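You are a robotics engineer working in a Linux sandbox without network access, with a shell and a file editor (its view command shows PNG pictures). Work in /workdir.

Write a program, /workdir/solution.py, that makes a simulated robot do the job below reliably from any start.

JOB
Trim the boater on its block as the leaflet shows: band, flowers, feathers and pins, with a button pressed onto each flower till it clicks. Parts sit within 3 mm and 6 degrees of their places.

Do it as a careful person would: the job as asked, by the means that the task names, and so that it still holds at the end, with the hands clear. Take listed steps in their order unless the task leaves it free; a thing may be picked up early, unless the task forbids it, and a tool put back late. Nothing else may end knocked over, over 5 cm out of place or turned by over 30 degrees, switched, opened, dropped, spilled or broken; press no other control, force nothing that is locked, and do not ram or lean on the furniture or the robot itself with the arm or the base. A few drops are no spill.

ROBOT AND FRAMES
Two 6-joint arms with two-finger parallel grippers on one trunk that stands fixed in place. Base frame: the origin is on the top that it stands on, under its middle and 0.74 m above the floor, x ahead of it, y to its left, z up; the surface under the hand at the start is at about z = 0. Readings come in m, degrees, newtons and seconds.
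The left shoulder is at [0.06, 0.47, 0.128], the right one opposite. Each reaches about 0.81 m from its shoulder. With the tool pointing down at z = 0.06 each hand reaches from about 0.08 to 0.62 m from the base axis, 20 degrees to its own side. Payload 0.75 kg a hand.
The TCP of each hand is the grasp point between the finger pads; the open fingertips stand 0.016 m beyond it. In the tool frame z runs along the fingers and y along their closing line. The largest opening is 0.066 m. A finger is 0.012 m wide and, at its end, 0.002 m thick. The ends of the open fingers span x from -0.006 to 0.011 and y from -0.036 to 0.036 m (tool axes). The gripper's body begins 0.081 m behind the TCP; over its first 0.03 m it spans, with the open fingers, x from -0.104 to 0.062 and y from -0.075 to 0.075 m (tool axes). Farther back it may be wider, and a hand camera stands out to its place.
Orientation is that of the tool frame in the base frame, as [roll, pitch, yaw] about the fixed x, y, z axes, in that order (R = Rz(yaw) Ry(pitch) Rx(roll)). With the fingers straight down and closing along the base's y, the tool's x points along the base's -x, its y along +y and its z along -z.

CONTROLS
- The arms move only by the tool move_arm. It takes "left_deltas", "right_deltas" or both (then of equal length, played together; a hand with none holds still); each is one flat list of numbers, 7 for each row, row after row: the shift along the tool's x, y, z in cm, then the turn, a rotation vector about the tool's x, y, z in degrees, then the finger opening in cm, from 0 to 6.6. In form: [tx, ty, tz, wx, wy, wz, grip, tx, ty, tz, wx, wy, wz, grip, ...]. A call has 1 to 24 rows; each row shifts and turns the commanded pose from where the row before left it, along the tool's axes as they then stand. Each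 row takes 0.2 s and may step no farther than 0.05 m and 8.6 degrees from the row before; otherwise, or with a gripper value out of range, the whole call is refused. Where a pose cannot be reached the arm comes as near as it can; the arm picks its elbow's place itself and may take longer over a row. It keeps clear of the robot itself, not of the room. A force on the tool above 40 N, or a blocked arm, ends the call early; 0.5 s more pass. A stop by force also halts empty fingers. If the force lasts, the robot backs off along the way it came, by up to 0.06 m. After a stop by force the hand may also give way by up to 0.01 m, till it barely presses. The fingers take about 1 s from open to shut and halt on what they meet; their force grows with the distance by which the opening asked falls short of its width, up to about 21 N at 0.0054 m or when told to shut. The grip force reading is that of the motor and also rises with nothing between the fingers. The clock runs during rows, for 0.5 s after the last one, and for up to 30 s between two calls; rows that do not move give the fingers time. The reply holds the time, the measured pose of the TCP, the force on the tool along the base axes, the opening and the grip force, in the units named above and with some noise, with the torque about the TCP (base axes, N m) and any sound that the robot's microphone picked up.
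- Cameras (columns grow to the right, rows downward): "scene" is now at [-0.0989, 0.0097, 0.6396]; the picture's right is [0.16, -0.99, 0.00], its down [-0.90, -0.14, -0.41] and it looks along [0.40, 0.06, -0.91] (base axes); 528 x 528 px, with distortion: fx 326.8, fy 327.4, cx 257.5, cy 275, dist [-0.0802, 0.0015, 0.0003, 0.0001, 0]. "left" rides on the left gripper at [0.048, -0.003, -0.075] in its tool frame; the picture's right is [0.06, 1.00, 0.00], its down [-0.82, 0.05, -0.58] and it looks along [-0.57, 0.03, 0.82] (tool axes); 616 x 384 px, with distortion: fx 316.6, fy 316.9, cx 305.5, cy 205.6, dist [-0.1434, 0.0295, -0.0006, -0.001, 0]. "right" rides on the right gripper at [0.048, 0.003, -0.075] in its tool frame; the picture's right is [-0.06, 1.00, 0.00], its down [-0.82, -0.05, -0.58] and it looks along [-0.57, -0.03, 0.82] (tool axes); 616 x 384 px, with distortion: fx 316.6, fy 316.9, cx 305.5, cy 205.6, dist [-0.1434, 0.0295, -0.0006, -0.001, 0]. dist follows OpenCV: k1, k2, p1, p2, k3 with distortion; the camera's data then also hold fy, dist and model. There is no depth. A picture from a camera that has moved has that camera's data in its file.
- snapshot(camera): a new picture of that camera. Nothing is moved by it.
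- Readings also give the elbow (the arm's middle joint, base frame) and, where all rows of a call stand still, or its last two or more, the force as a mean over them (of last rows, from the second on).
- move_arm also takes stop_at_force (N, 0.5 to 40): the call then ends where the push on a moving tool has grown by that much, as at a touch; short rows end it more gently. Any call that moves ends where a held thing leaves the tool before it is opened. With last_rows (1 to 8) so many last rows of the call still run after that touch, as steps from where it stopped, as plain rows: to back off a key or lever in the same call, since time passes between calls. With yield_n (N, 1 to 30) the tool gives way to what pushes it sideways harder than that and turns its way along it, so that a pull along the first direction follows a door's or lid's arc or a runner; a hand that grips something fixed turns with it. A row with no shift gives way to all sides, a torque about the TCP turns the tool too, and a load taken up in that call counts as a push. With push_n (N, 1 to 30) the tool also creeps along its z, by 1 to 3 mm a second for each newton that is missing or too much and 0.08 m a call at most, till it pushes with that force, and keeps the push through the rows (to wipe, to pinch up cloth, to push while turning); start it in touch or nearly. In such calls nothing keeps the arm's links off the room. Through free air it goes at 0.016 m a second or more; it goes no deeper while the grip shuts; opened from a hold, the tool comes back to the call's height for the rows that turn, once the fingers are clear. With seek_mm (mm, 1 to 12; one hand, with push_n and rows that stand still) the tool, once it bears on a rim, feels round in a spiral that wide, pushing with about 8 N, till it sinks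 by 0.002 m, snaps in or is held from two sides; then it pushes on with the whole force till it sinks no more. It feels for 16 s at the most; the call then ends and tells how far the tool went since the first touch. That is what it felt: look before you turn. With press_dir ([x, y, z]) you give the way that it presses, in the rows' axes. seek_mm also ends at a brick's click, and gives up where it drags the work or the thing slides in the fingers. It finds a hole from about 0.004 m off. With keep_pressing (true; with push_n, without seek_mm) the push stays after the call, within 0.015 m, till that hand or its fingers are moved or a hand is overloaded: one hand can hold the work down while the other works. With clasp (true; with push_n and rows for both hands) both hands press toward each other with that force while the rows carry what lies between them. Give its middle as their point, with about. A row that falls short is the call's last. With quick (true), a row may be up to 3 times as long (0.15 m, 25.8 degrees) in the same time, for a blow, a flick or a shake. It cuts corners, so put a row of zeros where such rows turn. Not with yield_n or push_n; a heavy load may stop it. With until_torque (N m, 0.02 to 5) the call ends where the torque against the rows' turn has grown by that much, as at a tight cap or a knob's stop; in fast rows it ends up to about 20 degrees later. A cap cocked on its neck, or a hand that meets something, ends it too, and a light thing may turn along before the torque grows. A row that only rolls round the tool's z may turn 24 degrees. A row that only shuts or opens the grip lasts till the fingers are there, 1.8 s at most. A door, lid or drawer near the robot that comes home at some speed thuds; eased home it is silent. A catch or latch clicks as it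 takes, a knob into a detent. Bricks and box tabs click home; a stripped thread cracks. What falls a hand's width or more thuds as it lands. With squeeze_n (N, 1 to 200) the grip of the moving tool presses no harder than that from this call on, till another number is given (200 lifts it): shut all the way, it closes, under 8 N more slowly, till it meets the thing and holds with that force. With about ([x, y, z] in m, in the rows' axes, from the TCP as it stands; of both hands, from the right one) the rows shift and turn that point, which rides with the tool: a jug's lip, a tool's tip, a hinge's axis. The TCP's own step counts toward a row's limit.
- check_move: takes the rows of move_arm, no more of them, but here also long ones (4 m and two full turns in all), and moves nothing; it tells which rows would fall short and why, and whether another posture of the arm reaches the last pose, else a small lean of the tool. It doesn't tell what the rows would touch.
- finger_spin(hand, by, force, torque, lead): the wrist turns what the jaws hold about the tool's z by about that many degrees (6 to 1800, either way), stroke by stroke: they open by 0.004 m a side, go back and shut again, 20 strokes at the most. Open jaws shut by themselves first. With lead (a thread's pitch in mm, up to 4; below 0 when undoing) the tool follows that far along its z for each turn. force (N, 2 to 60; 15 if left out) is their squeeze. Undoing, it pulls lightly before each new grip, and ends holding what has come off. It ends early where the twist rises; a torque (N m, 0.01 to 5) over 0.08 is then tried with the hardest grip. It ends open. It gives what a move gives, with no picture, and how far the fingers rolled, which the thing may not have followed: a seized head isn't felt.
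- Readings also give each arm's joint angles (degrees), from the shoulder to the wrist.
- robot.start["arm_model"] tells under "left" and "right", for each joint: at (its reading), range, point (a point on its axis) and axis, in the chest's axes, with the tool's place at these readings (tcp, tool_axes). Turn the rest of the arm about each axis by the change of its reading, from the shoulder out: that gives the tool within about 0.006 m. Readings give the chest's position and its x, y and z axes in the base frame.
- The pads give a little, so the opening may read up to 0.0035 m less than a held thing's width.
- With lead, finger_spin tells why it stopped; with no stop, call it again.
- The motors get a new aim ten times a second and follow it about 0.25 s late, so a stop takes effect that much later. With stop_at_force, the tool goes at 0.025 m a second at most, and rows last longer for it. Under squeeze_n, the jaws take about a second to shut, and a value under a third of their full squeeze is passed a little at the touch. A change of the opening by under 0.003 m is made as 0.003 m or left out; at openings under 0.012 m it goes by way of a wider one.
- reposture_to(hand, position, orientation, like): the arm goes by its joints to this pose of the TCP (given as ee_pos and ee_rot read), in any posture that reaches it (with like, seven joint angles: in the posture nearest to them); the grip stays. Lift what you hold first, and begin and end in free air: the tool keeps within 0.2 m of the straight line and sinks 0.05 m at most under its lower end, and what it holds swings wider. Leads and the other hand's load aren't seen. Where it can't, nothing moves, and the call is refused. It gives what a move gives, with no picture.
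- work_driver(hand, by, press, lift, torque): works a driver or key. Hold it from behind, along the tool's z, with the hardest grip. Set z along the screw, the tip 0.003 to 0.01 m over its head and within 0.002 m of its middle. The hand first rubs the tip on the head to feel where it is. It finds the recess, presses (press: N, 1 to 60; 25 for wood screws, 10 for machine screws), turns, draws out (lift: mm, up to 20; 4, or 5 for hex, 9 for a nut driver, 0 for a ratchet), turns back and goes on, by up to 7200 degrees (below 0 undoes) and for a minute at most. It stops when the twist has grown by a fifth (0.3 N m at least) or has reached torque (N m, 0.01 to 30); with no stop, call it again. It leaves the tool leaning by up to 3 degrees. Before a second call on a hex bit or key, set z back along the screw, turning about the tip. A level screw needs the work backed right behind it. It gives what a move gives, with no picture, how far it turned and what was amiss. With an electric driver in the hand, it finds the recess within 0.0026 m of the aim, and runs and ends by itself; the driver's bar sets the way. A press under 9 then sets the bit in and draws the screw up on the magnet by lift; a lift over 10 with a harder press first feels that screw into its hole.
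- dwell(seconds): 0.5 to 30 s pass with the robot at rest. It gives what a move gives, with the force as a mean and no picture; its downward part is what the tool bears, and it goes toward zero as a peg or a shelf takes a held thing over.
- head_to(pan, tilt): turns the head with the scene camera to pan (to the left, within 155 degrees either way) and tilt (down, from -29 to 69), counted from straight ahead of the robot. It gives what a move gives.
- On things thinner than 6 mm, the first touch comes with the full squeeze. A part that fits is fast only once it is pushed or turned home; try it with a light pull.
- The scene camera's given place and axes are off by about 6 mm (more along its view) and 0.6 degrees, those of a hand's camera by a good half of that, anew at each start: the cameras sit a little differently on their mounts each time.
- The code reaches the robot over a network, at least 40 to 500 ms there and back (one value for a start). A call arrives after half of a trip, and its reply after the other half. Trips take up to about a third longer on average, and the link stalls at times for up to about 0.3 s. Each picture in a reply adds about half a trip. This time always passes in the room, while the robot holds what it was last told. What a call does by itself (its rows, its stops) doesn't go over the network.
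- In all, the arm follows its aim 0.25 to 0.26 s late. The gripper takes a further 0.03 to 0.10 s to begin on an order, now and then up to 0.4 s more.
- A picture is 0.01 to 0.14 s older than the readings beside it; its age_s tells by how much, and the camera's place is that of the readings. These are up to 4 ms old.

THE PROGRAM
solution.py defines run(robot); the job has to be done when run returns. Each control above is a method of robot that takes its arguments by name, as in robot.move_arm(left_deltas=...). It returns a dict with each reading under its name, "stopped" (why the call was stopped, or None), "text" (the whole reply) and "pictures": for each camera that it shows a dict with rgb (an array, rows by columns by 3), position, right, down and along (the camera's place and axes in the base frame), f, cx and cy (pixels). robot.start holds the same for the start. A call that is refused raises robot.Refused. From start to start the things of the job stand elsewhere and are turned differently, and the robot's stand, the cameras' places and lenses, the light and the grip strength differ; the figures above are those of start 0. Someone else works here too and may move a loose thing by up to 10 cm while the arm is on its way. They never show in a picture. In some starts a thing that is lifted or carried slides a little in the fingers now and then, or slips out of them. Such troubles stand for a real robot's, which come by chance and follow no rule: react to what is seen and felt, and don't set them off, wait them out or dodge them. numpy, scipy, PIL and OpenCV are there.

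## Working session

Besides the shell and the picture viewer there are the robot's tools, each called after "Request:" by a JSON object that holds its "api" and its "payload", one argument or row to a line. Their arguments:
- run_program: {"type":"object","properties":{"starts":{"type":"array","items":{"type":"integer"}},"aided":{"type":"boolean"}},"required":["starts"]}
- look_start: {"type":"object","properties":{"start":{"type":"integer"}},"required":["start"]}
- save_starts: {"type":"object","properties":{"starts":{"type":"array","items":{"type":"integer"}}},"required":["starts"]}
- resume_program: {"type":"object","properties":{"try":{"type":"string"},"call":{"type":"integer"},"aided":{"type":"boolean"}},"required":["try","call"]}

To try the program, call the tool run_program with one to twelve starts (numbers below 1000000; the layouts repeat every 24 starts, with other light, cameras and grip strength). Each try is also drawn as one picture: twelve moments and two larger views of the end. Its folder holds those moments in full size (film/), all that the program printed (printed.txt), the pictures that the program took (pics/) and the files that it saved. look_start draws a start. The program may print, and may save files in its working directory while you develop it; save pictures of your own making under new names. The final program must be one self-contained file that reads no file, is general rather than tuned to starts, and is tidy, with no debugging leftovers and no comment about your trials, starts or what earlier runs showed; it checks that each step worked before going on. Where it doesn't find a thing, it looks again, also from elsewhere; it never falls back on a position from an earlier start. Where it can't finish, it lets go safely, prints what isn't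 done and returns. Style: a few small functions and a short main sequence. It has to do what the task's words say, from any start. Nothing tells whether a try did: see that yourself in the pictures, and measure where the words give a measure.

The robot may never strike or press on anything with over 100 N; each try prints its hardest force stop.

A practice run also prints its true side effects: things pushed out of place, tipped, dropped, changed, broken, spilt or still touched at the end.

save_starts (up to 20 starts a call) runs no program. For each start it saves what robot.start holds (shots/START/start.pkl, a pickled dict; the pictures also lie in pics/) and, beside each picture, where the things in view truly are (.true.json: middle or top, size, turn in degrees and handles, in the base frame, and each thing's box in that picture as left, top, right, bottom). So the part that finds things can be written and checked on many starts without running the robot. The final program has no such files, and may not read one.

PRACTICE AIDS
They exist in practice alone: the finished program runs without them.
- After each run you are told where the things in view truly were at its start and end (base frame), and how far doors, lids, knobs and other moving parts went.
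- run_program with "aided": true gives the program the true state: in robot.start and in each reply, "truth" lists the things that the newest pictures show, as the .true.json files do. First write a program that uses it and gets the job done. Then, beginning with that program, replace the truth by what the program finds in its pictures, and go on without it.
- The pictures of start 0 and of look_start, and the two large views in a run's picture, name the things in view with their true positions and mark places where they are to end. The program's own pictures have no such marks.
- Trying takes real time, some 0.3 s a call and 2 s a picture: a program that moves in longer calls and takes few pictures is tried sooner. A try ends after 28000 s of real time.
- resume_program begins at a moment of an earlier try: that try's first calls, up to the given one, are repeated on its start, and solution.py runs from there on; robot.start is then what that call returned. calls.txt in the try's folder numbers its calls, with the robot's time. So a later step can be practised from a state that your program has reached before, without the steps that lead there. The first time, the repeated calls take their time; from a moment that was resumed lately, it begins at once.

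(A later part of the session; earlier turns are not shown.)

View /workdir/pics/a.png

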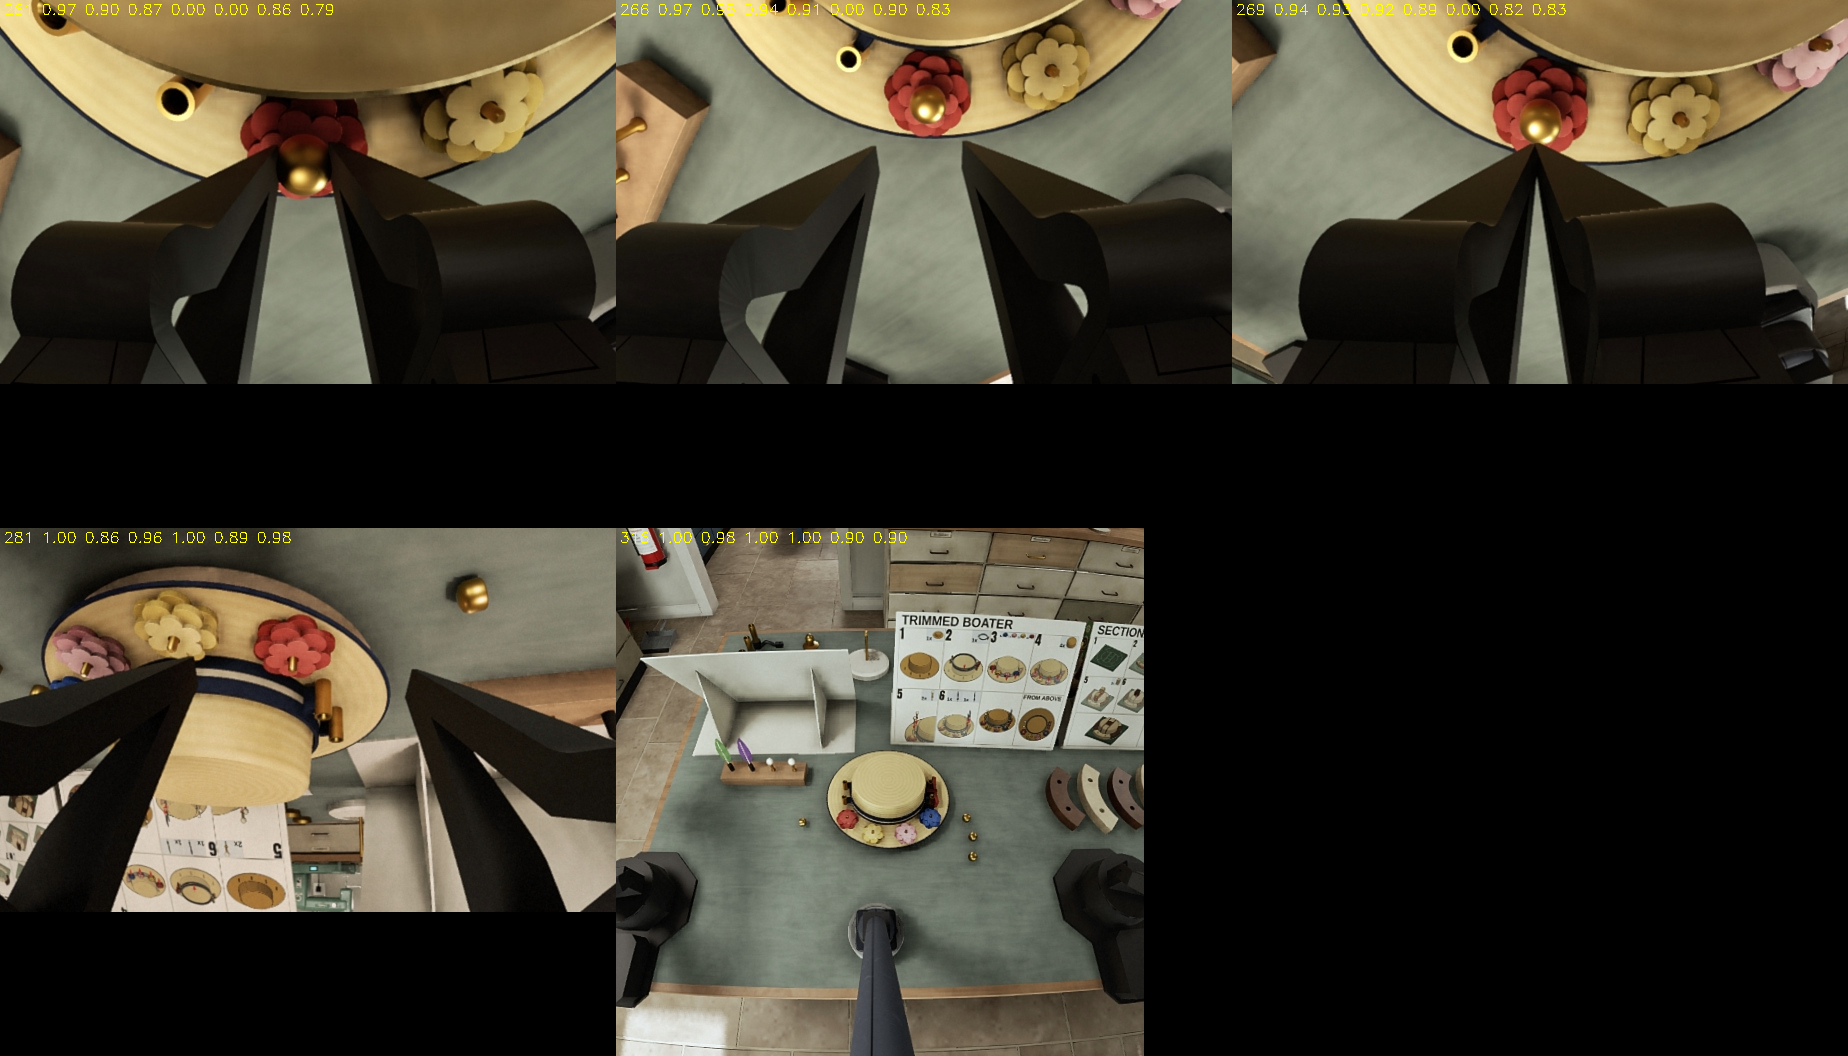

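```bash
cd /workdir && ls src dev | head -100 && wc -l src/* && cat dev/mk.sh
```

```text
dev:
b1.py
b2.py
ba1.py
ba2.pkl
ba2.py
base0.py
bows.pk
c1.py
c2.py
c3.py
ca1.py
data.py
e1.py
e2.py
e3.py
e4.py
e5.py
edge.py
ev1.py
f1.py
f2.py
f3.py
f4.py
f5.py
f6.py
f7.py
fing.py
fingers.pk
fingers2.pk
fviews.pk
g1.py
hook.py
j1.py
j2.py
j3.py
j4.py
j5.py
j6.py
k1.py
k10.py
k11.py
k12.py
k2.py
k3.py
k4.py
k5.py
k6.py
k6b.py
k7.py
k8.py
k9.py
kfit.py
kfit2.py
kin.py
kq.py
lg.sh
lib.py
m1.py
m2.py
m3.py
m4.py
m5.py
mk.sh
mont.py
p1.py
p2.py
p3.py
p4.py
p5.py
p6.py
p7.py
p8.py
p9.py
pl.py
pl2.py
pl3.py
pl4.py
pl5.py
plot.py
probe.pk
q1.py
q2.py
q3.py
q4.py
q5.py
rec.py
s0.py
s1.py
s1.sh
s10.py
s11.py
s12.py
s13.py
s2.py
s3.py
s4.py
s5.py
s6.py
s7.py
   110 src/a_geom.py
   219 src/b_vision.py
   156 src/c_shapes.py
   341 src/d_arm.py
   195 src/e_survey.py
   162 src/f_parts.py
   130 src/f_strays.py
   150 src/g_plan.py
   542 src/h_work.py
  2005 total
#!/bin/bash
# development build; "final" leaves the hooks out
cd /workdir
python3 - "$@" <<'P'
import glob,sys
text='\n\n\n'.join(open(f).read().strip('\n') for f in sorted(glob.glob('src/[a-z]_*.py')))+'\n'
for extra in sys.argv[1:]:
    if extra!='final': text+='\n'+open(extra).read()
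if 'final' not in sys.argv: text+=open('dev/hook.py').read()
open('solution.py','w').write(text)
P
```

```bash
cd /workdir && cat src/g_plan.py
```

```text
# ---------------------------------------------------------------- choosing poses

STANDOFF, DETOUR, HOPELESS = 70, 5, 60
Choice = namedtuple('Choice', 'cost arm grip tool')


def strain(arm, poses, width, bodies):
    """What each of these tool poses costs an arm, for lack of reach or of room."""
    q = arm.aim(poses.reshape(-1, 4, 4))
    margin = joint_margin(q)
    cost, able = np.full(len(q), np.inf), margin > 2
    if able.any():
        hand, forearm = arm.points(q[able], width)
        scale = 1 + np.maximum(-hand_points(width)[:, 2], 0) / 50
        hand_gaps, arm_gaps = np.minimum(gaps_to(bodies, hand), hand[..., 2] + 8), gaps_to(bodies, forearm) - 35
        gaps, blocked = np.hstack([hand_gaps / scale, arm_gaps / 4]), np.hstack([hand_gaps, arm_gaps]).min(1) < -3
        clutter = (clutter_gaps(arm.cell, hand) / scale).min(1)
        cost[able] = (np.maximum(25 - margin[able], 0) / 10) ** 2 + (np.maximum(5 - gaps.min(1), 0) / 1.8) ** 2
        cost[able] += np.maximum(6 - clutter, 0) + norm(q[able] - arm.q, axis=1) / 200
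        cost[able] += 8 * np.clip(0.3 - gaps.min(1), 0, 1) + HOPELESS * blocked
    return cost.reshape(poses.shape[:-2])


def access(arm, part, grip, tools, rise, *skip):
    """What it costs to hold a part at each of these tool poses, to come there and to leave. A part
    comes out of a seat by a `rise`, and off the table along the fingers."""
    bodies = arm.cell.bodies(*arm.cell.arms, part, *skip)
    back = [tools @ shift(0, 0, -way) for way in (0, 3, 6, 12, 30, STANDOFF)]
    up = [shift(0, 0, way) @ tools for way in (rise / 2, rise + 30) if rise]
    cost = strain(arm, np.array(back + up), grip.opening, bodies).max(0) + grip.cost
    if not rise:
        cloud = apply(np.array(back[3:5]) @ inv(grip.tool), part.cloud)
        cost += 2 * np.maximum(1 - gaps_to(bodies, cloud).min((0, 2)), 0)
    return cost


def ways_to_hold(part, T, rise, arms, grips, jitter=0):
    """For each arm and grip, the best way to hold a part that has the pose T, or each of a column of poses."""
    choices = []
    for arm in arms:
        for grip in grips:
            tools = part.turns @ grip.tool
            costs = np.atleast_2d(access(arm, part, grip, T @ tools, rise)).max(0) + jitter * rng.random(len(tools))
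            choices.append(Choice(costs.min(), arm, grip, tools[costs.argmin()]))
    return choices


def cheapest(choices, what):
    best = min(choices, key=lambda choice: choice.cost, default=None)
    if best is None or best.cost > HOPELESS:
        raise Trouble(f'there is no way to {what}')
    return best


def ways_to_set(part):
    choices = ways_to_hold(part, part.goal(), part.kind.entry, part.cell.arms, part.grips)
    return [choice if choice.grip.sets else choice._replace(cost=np.inf) for choice in choices]


def crowding(one, other):
    """What it costs to have both hands on a part, with these grips."""
    tools = np.array([other.tool @ shift(0, 0, -way) for way in (0, STANDOFF / 2, STANDOFF)])
    gap = gaps_to(hand_bodies(one.tool, one.opening), apply(tools, hand_points(other.opening))).min()
    return (max(25 - gap, 0) / 4) ** 2


def onward(part, settings):
    """For each arm and grip, the cost of getting the part to its place from there: at once, or
    after it was taken anew. A part that can stand is set down for that, the others are handed over."""
    def anew(way, other):
        if part.kind.tip and not way.grip.lean:
            return crowding(way.grip, other.grip) if other.arm is not way.arm else np.inf
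        return 0

    able = [other for other in settings if other.cost < HOPELESS]
    return [way._replace(cost=min([way.cost] + [DETOUR + other.cost + anew(way, other) for other in able]))
            for way in settings]


def choose_grip(part, rest):
    """The best way to take a part, with what the rest of its way will cost."""
    rise, choices = part.kind.entry if part.carrier else 0, []
    for more, arm, grip, _ in rest:
        for swivel in grip.swivels if rise else (0,):
            way, = ways_to_hold(part, part.pose() @ turn('z', swivel), rise, [arm], [grip], 2 * part.troubles)
            choices.append(Choice(way.cost + more + abs(swivel) / 4, arm, grip, turn('z', swivel) @ way.tool))
    return cheapest(choices, f'take the {part.name}')


def choose_relay(arm, part):
    """A free place on the table where this arm can leave a part for a better grip."""
    cell, grip = part.cell, part.grip
    lean = from_step(np.r_[0, 0, 0, grip.lean * grip.tool[:3, 1]])
    height = max(-apply(lean, part.cloud)[:, 2].min(), 12 - apply(lean @ grip.tool, np.vstack(HOUSING))[:, 2].min())
    spots = np.vstack([shift(*point) @ turn('z', range(0, 360, 30)) @ lean
                       for point in block((70, 400), (-210, 360), (height, height), 30)])
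    cloud = apply(spots, part.cloud)
    room = np.minimum(gaps_to(cell.bodies(*cell.arms, part), cloud), clutter_gaps(cell, cloud)).min(1)
    costs = norm(place(spots) - (130, 0, 0), axis=1) / 50 + (np.maximum((55 if grip.lean else 35) - room, 0) / 8) ** 2
    costs += 2 * part.troubles * rng.random(len(costs))
    spots, costs = spots[np.argsort(costs)[:900]], np.sort(costs)[:900]
    costs += access(arm, part, grip, spots @ grip.tool, 0) - grip.cost
    best, choices = min(ways_to_set(part), key=lambda way: way.cost), []
    for k in np.argsort(costs)[:60]:
        take = 0 if grip.lean else ways_to_hold(part, spots[k], 0, [best.arm], [best.grip])[0].cost
        choices.append(Choice(costs[k] + min(take, HOPELESS / 2), arm, grip, spots[k]))
    return cheapest(choices, f'set the {part.name} down').tool


def choose_meeting(giver, part):
    """Where to hold out a part, and the other hand's grip on it."""
    taker, bodies, choices = giver.other(), part.cell.bodies(*part.cell.arms, part), []
    places = np.array([shift(x, y, z) @ turn('z', yaw) for x in (150, 200, 250) for y in (-60, 0, 60)
                       for z in (130, 170) for yaw in range(0, 360, 15)])
    held = inv(part.local())
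    giving = strain(giver, np.array([places @ held @ shift(0, 0, -way) for way in (0, STANDOFF)]), 24, bodies).max(0)
    giving += 2 * part.troubles * rng.random(len(places))
    for way in ways_to_set(part):
        if way.arm is taker and way.cost < HOPELESS:
            tools = np.array([way.grip.tool @ shift(0, 0, -back) for back in (0, STANDOFF)])
            costs = giving + strain(taker, places @ tools[:, None], way.grip.opening, bodies).max(0)
            cost = costs.min() + way.cost + crowding(part.grip, way.grip)
            choices.append(Choice(cost, taker, way.grip, places[costs.argmin()]))
    return cheapest(choices, f'hand the {part.name} over')


def vantages(point, distance, yaws, tilts):
    """Tool poses whose camera sees a point past the fingertips."""
    ahead = np.array([48, 0, -75]) + distance * np.array([-0.34, 0, 0.94])
    return np.array([hand_pose(point, yaw, tilt) @ shift(*-ahead) for yaw in yaws for tilt in tilts])


def view_from(arms, point, distance, yaw=None, tilt=15, opening=66, shunned=()):
    """Take a picture of a point with a hand camera, about from that side, with that lean and
    not from near the shunned places."""
    cell, choices = arms[0].cell, []
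    yaws, tilts = np.arange(-180, 180, 20), np.arange(0, 46, 15)
    poses = vantages(point, distance, yaws, tilts)
    wish = (abs(wrap(yaws - (yaws if yaw is None else yaw)))[:, None] / 20 + abs(tilts - tilt) / 15).ravel()
    for arm in arms:
        bodies = cell.bodies(*cell.arms)
        costs = wish + 5 * strain(arm, shift(0, 0, -20) @ poses, 66, bodies)
        for eye in shunned:
            costs += 25 * np.exp(-(norm(place(poses @ arm.mount()) - eye, axis=1) / (0.35 * distance)) ** 2)
        choices.append(Choice(costs.min(), arm, None, poses[costs.argmin()]))
    _, arm, _, T = cheapest(choices, 'look there')
    arm.other().park()
    arm.opening = opening
    arm.travel(T, 30)
    return arm.snapshot()
```

```bash
cd /workdir && cat src/h_work.py
```

```text
# ---------------------------------------------------------------- looking

IN_HAND = np.array([1.5, 0.5, 1.5, 2, 4, 2])      # spread of a part's pose about the pads
SLIDE = np.array([5, 0.5, 5, 2, 10, 2])           # what it may slide on the way
SIGHT = PADS @ turn('y', -28)                     # its z is the camera's line of sight to the pads


def survey(cell, view):
    """Search a view for whatever is not located. The head's view renews what lies on the table."""
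    search, hat, holder = Survey(cell, view), cell['hat'], cell['holder']
    loose = [t for t in cell.things.values() if isinstance(t, Part) and t.kind.search and not t.carrier]
    if view.camera is None:
        for thing in [part for part in loose if not part.known] + [holder]:
            thing.forget()
        if not hat.located() or cell.see(view, hat) < 0.5:
            hat.forget()
    for thing, find in ((hat, search.hat), (holder, search.holder)):
        if not thing.located():
            find(thing)
    if hat.located():
        for easel in [t for t in cell.things.values() if t.shape is EASEL and cell.room is None]:
            search.easel(easel)
        for part in loose:
            if not part.located():
                part.kind.search(search, part)
        if view.camera is None:
            cell.room = search.room()


def all_views(cell):
    """Views of the table: from the head, then from the hands, round the hat and farther out."""
    for pan in (0, 35, -35, 0):
        yield cell.snapshot(pan)
    for radius, tilt in ((130, 30), (280, 0)) if cell['hat'].located() else ():
        for angle in (180, 240, 290, 340, 120, 70, 20):
            point = place(cell['hat'].pose() @ turn('z', angle) @ shift(radius))
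            try:
                yield view_from(cell.arms, point, 260, angle + 180, tilt)
            except Trouble:
                continue


def find(thing):
    for view in all_views(thing.cell):
        survey(thing.cell, view)
        if isinstance(thing, Part) and thing.lost is not None and (0 < thing.troubles < 5 or not thing.located()):
            trace(view, thing)
        if thing.located():
            return
    raise Trouble(f'the {thing.name} is not to be seen')


def align(arm, view, least):
    """Learn an arm's errors from its camera's view of its own fingertips and of the bare hat; say if that
    worked. The brim fits from any side, so the pegs are sought over all likely turns about its axis."""
    def share(doubt, least):
        belief.mean = start + doubt * lever / np.sqrt(slope @ lever)
        return cell.see(view, hat, least)

    cell, belief, hat = arm.cell, arm.belief, arm.cell['hat']
    covers, view.covers = view.covers, []
    fit(belief, view, finger_shape(arm.width), arm.pose, 0.6)
    view.covers, slope = covers, belief.slope(lambda: inv(view.pose()) @ hat.pose())[1][5]
    start, lever = belief.mean, belief.cov @ slope
    if share(max(np.arange(-3.5, 3.6, 0.7), key=lambda doubt: share(doubt, 2) - abs(doubt) / 100), least) < least:
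        belief.mean = start
    return belief.mean is not start


def calibrate(arm):
    """Look at the hat from one side after another till three views have fitted. The fingertips are surest
    to be found when they are close together."""
    middle, fitted = place(arm.cell['hat'].pose()) + (0, 0, 35), 0
    for yaw, tilt, distance, opening, least in ((-50, 15, 300, 26, 0.85), (10, 10, 270, 50, 0.85),
                                                (-100, 30, 250, 66, 0.85), (-50, 15, 300, 66, 0.75),
                                                (10, 15, 300, 66, 0.6), (-80, 30, 280, 66, 0.6)):
        fitted += align(arm, view_from([arm], middle, distance, yaw * SIDE[arm.side], tilt, opening), least)
        if fitted == 3:
            return


def see_hat(view, part):
    """Find the hat by its brim and bare pegs, then by the other parts on it, the plainest first."""
    cell, hat = part.cell, part.cell['hat']
    hat.shape = hat_shape(peg for colour, peg in PEGS.items() if cell[f'{colour} flower'].carrier is not hat)
    marks = [t for t in cell.things.values() if t.carrier is hat and t is not part and t.kind.period]
    marks.sort(key=lambda t: (t is cell['band'], norm(view.project([place(t.pose())]) - view.size * (0.5, 0.3))))
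    return max(cell.see(view, thing, 0.55) for thing in [hat] + marks)


def take_bearings(arm, part):
    """A picture, in which the hat and the other parts on it are found; say how well they showed."""
    view = arm.snapshot()
    return view, see_hat(view, part)


def glance(arm, part, least=0.45):
    """Refine the belief with a picture of a part; say if it showed."""
    return arm.cell.see(take_bearings(arm, part)[0], part, least) >= least


def check_hold(arm, part):
    """See how a part sits in the fingers, as it may have slid; say if the hat showed too."""
    if not holds(arm, part.grip):
        raise Trouble(f'the {part.name} has slipped')
    if part.grip.lean or part.kind.tip and not part.grip.sets:
        return False
    belief, (view, bearings) = part.belief, take_bearings(arm, part)
    view.pose = lambda: arm.pose() @ SIGHT @ from_step(belief['illusion']) @ inv(SIGHT) @ arm.mount()

    def refit(sigma, keep, least):
        belief.fade('illusion', (0, 0, part.kind.illusion, 5 * part.slim, 5 * part.slim, 0))
        before = belief.mean.copy(), belief.cov.copy()
        belief.fade(part.name, part.spread(sigma), keep)
        share = arm.cell.see(view, part, least)
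        if share < least:
            belief.mean, belief.cov = before
        return share

    share = refit(IN_HAND, 0.7, 0.7)
    clearly = max(0.6, share + 0.15)
    if share < 0.7 and not (part.grip.sets and refit(SLIDE, 0, clearly) >= clearly):
        refit(IN_HAND, 0.7, 0.45)
    return bearings > 0.4


def check_colour(view, flower):
    """Sunlight bleaches the pale flowers, so from the head one may have been taken for another."""
    search, top = Survey(flower.cell, view), apply(flower.pose(), FLOWER_FACE)
    shares = {flower.cell[f'{colour} flower']: search.share(search.like(colour, 0), top) for colour in PEGS}
    other = max(shares, key=shares.get)
    if shares[other] > 2 * shares[flower] + 0.1 and not other.carrier:
        other.put(flower.pose(), standing(3, 3))
        other.known = True
        raise Gone(flower)


def neighbours(part, distance):
    """The other loose parts within that distance."""
    return [t for t in part.cell.things.values() if isinstance(t, Part) and t is not part and t.located()
            and not t.carrier and norm(place(t.pose() - part.pose())) < distance]


def first_look(arm, part):
    """Make sure of a part, and of what stands close by it, before reaching for it. In the holder it
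    may be hidden by its neighbour, which then shows that nothing has moved."""
    cell, view = arm.cell, arm.snapshot()
    see_hat(view, part)
    if part.carrier is cell['holder']:
        cell.see(view, part.carrier, 0.55)
        row = [t for t in cell.things.values() if t.carrier is part.carrier and t.kind is part.kind]
        share = max(cell.see(view, t) for t in row[::-1])
    elif not part.stands():
        share = cell.see(view, part)
    else:
        yaws = {360: (-12, -6, 0, 6, 12), 60: (0, 20, 40), 0: (0,)}[part.kind.period]
        share = cell.match(view, part, part.pose() @ turn('z', yaws), standing(5, 20 / len(yaws)))
    if share < 0.5:
        raise Gone(part)
    if part.kind is KINDS['flower'] and part.stands():
        check_colour(view, part)
    for other in neighbours(part, 90):
        cell.see(view, other, 0.6)


def at_rest(view, part, least):
    """Find a part near where it was let go; say if it showed. Flowers and feathers may have spun, and
    a feather may lean to its curved side."""
    T, seat, shares = part.spot if part.carrier is part.seat else part.local(), part.carrier, []
    spins = turn('z', sorted(range(-180, 180, 20), key=abs))
    guesses = (np.vstack(T @ spins[:, None] @ turn('x', (0, -4.3))) if part.kind is KINDS['feather'] else
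               T @ turn('z', range(-24, 30, 12)) if part.kind is KINDS['flower'] else [T])
    for guess in guesses:
        part.rest(guess, seat)
        shares.append(part.cell.see(view, part, 2) - len(shares) / 500)
    part.rest(guesses[np.argmax(shares)], seat)
    return part.cell.see(view, part, least) >= least


def views_of(part, arms):
    """Close views of a part, from one side after another. A feather's twist shows best from high
    above its outer face."""
    cell, middle = part.cell, apply(part.pose(), part.cloud).mean(0) if not part.carrier else place(part.pose())
    inward = np.degrees(np.arctan2(*(place(cell['hat'].pose()) - middle)[1::-1]))
    (yaw, tilt, distance), eyes = (-40, 30, 270) if part is cell['band'] else (inward / 4, 30, 190), []
    if part.kind is KINDS['feather'] and part.carrier is part.seat:
        middle, yaw, tilt = part.mark(part.goal()), heading(part.goal()) + 90, 15
    nudged(cell)
    for aside in (0, 50, -50):
        view = view_from(arms, middle, distance, yaw + aside, tilt, shunned=eyes)
        eyes.append(place(view.pose()))
        see_hat(view, part)
        yield view


def examine(part):
    """Find out from three sides how a part lies that has gone astray."""
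    views, arms, T = [part.cell.snapshot()] if part.shape is BAND else [], list(part.cell.arms), part.pose()
    for view in views_of(part, arms):
        view.pose, arms[:] = view.pose().copy, [view.camera]
        views.append(view)
    part.forget()
    share, found = identify(views, part, T)
    part.put(found, part.spread(np.array([2, 2, 2, 3, 3, 3])))
    if share < 0.55:
        part.put(T, SLIDE)
        raise Gone(part)
    if part.stands():
        part.put(shift(*found[:2, 3]) @ turn('z', heading(found)), standing(2, 3))
    part.seen = True


def inspect(part):
    """Make sure of a part on the hat or in the holder."""
    cell = part.cell
    for view in views_of(part, cell.arms):
        if part.carrier is cell['holder']:
            cell.match(view, part.carrier, part.carrier.pose() @ turn('z', (0, -4, 4)), standing(5, 3))
        part.seen = at_rest(view, part, 0.68 if part.kind is KINDS['feather'] and part.carrier is part.seat else 0.6)
        if part.seen:
            return
    raise Gone(part)


class Gone(Trouble):
    """A part is not where it was believed to be."""

    def __init__(self, part):
        super().__init__(f'the {part.name} is not where it was')
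        holder = part.cell['holder']
        part.cell.doubts.append(part.mark(part.pose()))
        if part.carrier is part.seat or part.troubles > 1:
            part.stray()
        (holder if part.carrier is holder and part.troubles < 3 else part).forget()


# ---------------------------------------------------------------- handling

def holds(arm, grip):
    return 0.45 * grip.width < arm.width + 1 < grip.width + 5


def back_off(arm, way=STANDOFF):
    arm.line(arm.pose() @ shift(0, 0, -10), 4, rest=0, push=0)
    arm.line(arm.pose() @ shift(0, 0, 10 - way), 15)


def close_on(arm, part, grip, tool, pose=None):
    """From the standoff, bring the fingers round a part, or round another pose of it, and shut them."""
    def target(back=0):
        return (pose or part.pose)() @ tool @ shift(0, 0, -back)

    arm.line(target(24), 12)
    if not glance(arm, part, 0.35) and not pose:
        back_off(arm)
        raise Gone(part)
    there = arm.descend(target(), within=0.8, along=target()[:3, 2]) < 4
    if there:
        arm.grip(0, squeeze_n=grip.squeeze)
    if not (there and holds(arm, grip)):
        arm.grip(grip.opening)
        back_off(arm)
        raise Trouble(f'the fingers missed the {part.name}')
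    held = inv(arm.pose()) @ target() @ inv(grip.tool)
    held[1, 3] -= (held @ grip.tool @ PADS)[1, 3]
    part.grip, part.fumbled = grip, False
    part.put(held, part.spread(IN_HAND), arm, PADS)


def pick(part):
    """Take a part up. A button that overlaps another one has been counted twice."""
    rest, seen = onward(part, ways_to_set(part)), None
    for _ in range(3):
        for double in neighbours(part, 15.5) if part.base else ():
            double.forget()
        _, arm, grip, tool = choose_grip(part, rest)
        standoff = part.pose() @ tool @ shift(0, 0, -STANDOFF)
        if arm is seen and norm(to_step(inv(arm.pose()) @ standoff)) < 25:
            break
        arm.other().park()
        arm.opening = grip.opening
        arm.travel(standoff)
        first_look(arm, part)
        seen = arm
    arm.opening, seated = grip.opening, part.carrier
    close_on(arm, part, grip, tool)
    if seated:
        arm.line(shift(0, 0, part.kind.entry + 5) @ arm.pose(), 4, push=0)
        arm.line(shift(0, 0, 30) @ arm.pose())
    else:
        back_off(arm)
    check_hold(arm, part)


def lower(arm, part, goal, entry, drop):
    """Bring a held part to `drop` above goal(); it slips into something for the last `entry` millimetres.
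    If it lands on the rim, it is lifted and tried a little aside."""
    def tool(height, aside=(0, 0)):
        T = shift(0, 0, height) @ goal() @ inv(part.local())
        sight = turn('z', heading(T @ SIGHT @ turn('y', -90)))
        return shift(*sight[:2, :2] @ aside) @ T

    def reach(height, within, stride=6, patience=20):
        tip = apply(part.local(), [(0, 0, part.kind.tip)])[0]
        left = arm.descend(tool(height, aside), tip, within, 2 if height > drop else 1.2, stride, patience=patience)
        if height < entry:
            nudged(part.cell)
        look(height)
        return left < 4

    def look(height):
        if not check_hold(arm, part) and height > entry > 0:
            find(part.cell['hat'])
            raise Trouble('the hat was not where it was believed')

    arm.other().park()
    arm.travel(tool(entry + 35))
    nudged(part.cell)
    look(entry + 35)
    stages = [height for height in (22, 8) if drop + 3 < height < entry - 10] + [drop]
    for *aside, patience in part.kind.tries:
        reach(entry + 11, 2, 12)
        arrived = reach(entry + 4, 0.5) and all(reach(height, 1.2, 6, patience) for height in stages)
        off = place(part.pose() - goal())
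        if not entry or arrived and off[2] < drop + 3.5 and (norm(off[:2]) < 4 or part.kind.tip):
            return
        arm.line(shift(0, 0, max(tool(entry + 18)[2, 3] - arm.pose()[2, 3], 5)) @ arm.pose(), 4, push=0)
        check_hold(arm, part)
    part.fumbled = not part.kind.tip
    raise Trouble(f'the {part.name} does not go home')


def nudged(cell):
    """Allow for what a touch may move the hat and its band."""
    cell.belief.loosen('hat', (0.7, 0.7, 0.1, 0.1, 0.1, 1))
    cell.belief.loosen('band', (0.7, 0.7, 0, 0, 0, 1))


def let_go(arm, part, T, seat):
    """Ease the fingers off a part that should now come to the pose T on its seat, and check it."""
    if part.grip.squeeze > 4:
        arm.grip(0, squeeze_n=2)
    arm.grip(min(part.grip.opening, arm.width + 12))
    part.rest(T, seat)
    part.settings, part.seen = part.settings + (seat is part.seat), False
    nudged(part.cell)
    back_off(arm, 60)
    if part.kind is not KINDS['feather']:
        part.seen = at_rest(take_bearings(arm, part)[0], part, 0.5)


def straighten(part):
    """Line up a part that is twisted or leans in its place. A pinch where it should be does that,
    but a flower is taken as it lies and turned on its peg."""
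    flower = part.kind is KINDS['flower']
    start = part.pose if flower else part.goal
    ways = ways_to_hold(part, np.array([[start()], [part.goal()]]), 1, part.cell.arms, part.kind.rights)
    _, arm, grip, tool = cheapest(ways, f'straighten the {part.name}')
    arm.other().park()
    arm.opening = grip.opening
    arm.travel(start() @ tool @ shift(0, 0, -STANDOFF))
    glance(arm, part)
    close_on(arm, part, grip, tool, start)
    if flower:
        for _ in range(2):
            check_hold(arm, part)
            arm.line(part.goal() @ tool @ inv(part.local() @ grip.tool), 2, push=0)
    elif grip.sets:
        arm.line(shift(0, 0, 2) @ arm.pose(), 2, push=0)
        check_hold(arm, part)
        arm.descend(part.goal() @ inv(part.local()), place(part.local()), 0.5, 1.5)
    let_go(arm, part, part.spot, part.seat)


def hand_over(giver, part):
    giver.other().park()
    _, taker, grip, meeting = choose_meeting(giver, part)
    giver.travel(meeting @ inv(part.local()))
    check_hold(giver, part)
    taker.opening = grip.opening + 25
    taker.travel(part.pose() @ grip.tool @ shift(0, 0, -STANDOFF))
    if not glance(taker, part):
        part.belief.loosen(part.name, np.maximum(SLIDE, 4))
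        if not glance(taker, part):
            raise Trouble(f'the {taker.side} hand does not see the {part.name}')
    taker.opening = grip.opening
    close_on(taker, part, grip, grip.tool)
    giver.grip(giver.width + 20)
    back_off(giver)


def set_down(arm, part):
    spot = choose_relay(arm, part)
    lower(arm, part, lambda: spot, 0, 1.5)
    let_go(arm, part, spot, None)
    part.seen &= not part.grip.lean


def deliver(part):
    """Put a held part in its place, or pass it on toward a better grip."""
    arm, settings = part.holder(), ways_to_set(part)
    way, best = next((way, best) for way, best in zip(settings, onward(part, settings))
                     if way.arm is arm and way.grip is part.grip)
    if way.cost <= min(best.cost + 2, HOPELESS) and not part.fumbled:
        spot = part.spot @ way.tool @ inv(part.grip.tool)
        aim = spot @ turn('z', -part.kind.twist)
        lower(arm, part, lambda: part.seat.pose() @ aim, part.kind.entry, part.kind.drop)
        let_go(arm, part, spot, part.seat)
    elif part.kind.tip and not part.grip.lean:
        hand_over(arm, part)
    else:
        set_down(arm, part)


def press(button):
    """Give a button short pushes with the shut fingertips, each harder than the last, till it clicks."""
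    cell, choices = button.cell, []
    tips = shift(3, 0, 16)
    tilts = np.repeat((0, 12, 24), 12)
    tools = np.array([hand_pose((0, 0, BUTTON_TOP), 30 * k, tilt) @ inv(tips) for k, tilt in enumerate(tilts)])
    for arm in cell.arms:
        poses = np.array([shift(0, 0, height) @ button.goal() @ tools for height in (0, 40)])
        costs = strain(arm, poses, 0, cell.bodies(*cell.arms, button)).max(0) + tilts / 8
        choices.append(Choice(costs.min(), arm, None, tools[costs.argmin()]))
    _, arm, _, tool = cheapest(choices, f'press the {button.name}')
    arm.other().park()
    arm.opening = 0
    arm.travel(shift(0, 0, 30) @ button.goal() @ tool)
    arm.grip(0, squeeze_n=200)
    glance(arm, button)
    arm.descend(shift(0, 0, 3) @ button.goal() @ tool, place(tips))
    start, clicks = arm.aim(button.goal() @ tool), cell.clicks
    for force in (24, 30, 37):
        arm.follow([start] * 5, push=(10, force, force, force, 0), rest=0)
        if cell.clicks > clicks:
            break
    arm.line(shift(0, 0, 40) @ arm.pose(), 5, push=0)
    nudged(cell)
    if cell.clicks == clicks:
        raise Trouble(f'the {button.name} did not click')


# ---------------------------------------------------------------- the job

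def recover(part):
    """After a trouble: note if a part was lost, trust it no more unseen, and get the hands clear."""
    arm = part.holder()
    if arm:
        arm.grip(0, squeeze_n=part.grip.squeeze)
    if arm and not holds(arm, part.grip):
        part.stray()
        if norm(place(part.pose() - part.goal())) < 70:
            part.rest(part.spot, part.seat)
        else:
            part.forget()
    elif part.located() and not part.carrier:
        if part.troubles > 1:
            part.cell.doubts += [part.mark(part.pose())] * (part.lost is None or part.troubles > 3)
            part.stray()
        part.forget()
    part.seen = False
    for arm in part.cell.arms:
        if arm.pose()[2, 3] < 150:
            arm.line(shift(0, 0, min(170 - arm.pose()[2, 3], 90)) @ arm.pose(), 6, push=0)


def next_step(part, clicked):
    """What brings a part nearer to being attached, or None if it is."""
    if not part.cell['hat'].located():
        return lambda part: find(part.cell['hat'])
    if part.holder():
        return deliver
    if clicked:
        return None
    if not part.located():
        return find
    if not part.seen and (part.carrier or part.lost is not None):
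        return inspect if part.carrier else examine
    if not part.sits():
        return straighten if part.kind.rights and part.sits(10, 45) else pick
    return press if part.base else None


def attach(part):
    """Bring a part to its place from wherever it is; say whether that worked."""
    clicks, failed, part.seen = part.cell.clicks, False, False
    for attempt in range(40):
        try:
            if failed:
                recover(part)
            if part.base and (failed or not attempt) and not part.holder() and not attach(part.base):
                break
            step, failed = next_step(part, part.base and part.cell.clicks > clicks), False
            if step is None:
                return True
            step(part)
        except (Trouble, part.cell.robot.Refused) as trouble:
            print(f'{trouble}; trying again')
            part.troubles, failed = part.troubles + 1, True
            if part.troubles > 7:
                break
    return False


def trim(todo, last):
    """Attach the parts in their order, and go over the last ones again till none needs a hand.
    What stays in `todo` is not done."""
    for _ in range(5):
        settings = [part.settings for part in last]
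        while todo and attach(todo[0]):
            todo.pop(0)
        if todo or settings == [part.settings for part in last]:
            return
        todo += last


def withdraw(arm):
    """Leave what a hand still holds on the table, and get the hand clear."""
    with suppress(Trouble, arm.cell.robot.Refused):
        if arm.load():
            set_down(arm, arm.load())
    with suppress(Trouble, arm.cell.robot.Refused):
        arm.opening = arm.opening if arm.load() else 66
        arm.park()


def run(robot):
    cell = Cell(robot)
    first, last = leaflet(cell)
    todo = first + last
    try:
        find(cell['hat'])
        for arm in cell.arms[::-1]:
            calibrate(arm)
        survey(cell, cell.snapshot())
        trim(todo, last)
    except (Trouble, robot.Refused) as trouble:
        print(trouble)
    for arm in cell.arms:
        withdraw(arm)
    undone = [part.name for part in todo] or ['a button has popped off'] * (cell.clicks < len(PEGS))
    print('Not done: ' + ', '.join(dict.fromkeys(undone)) if undone else 'The boater is trimmed.')
```

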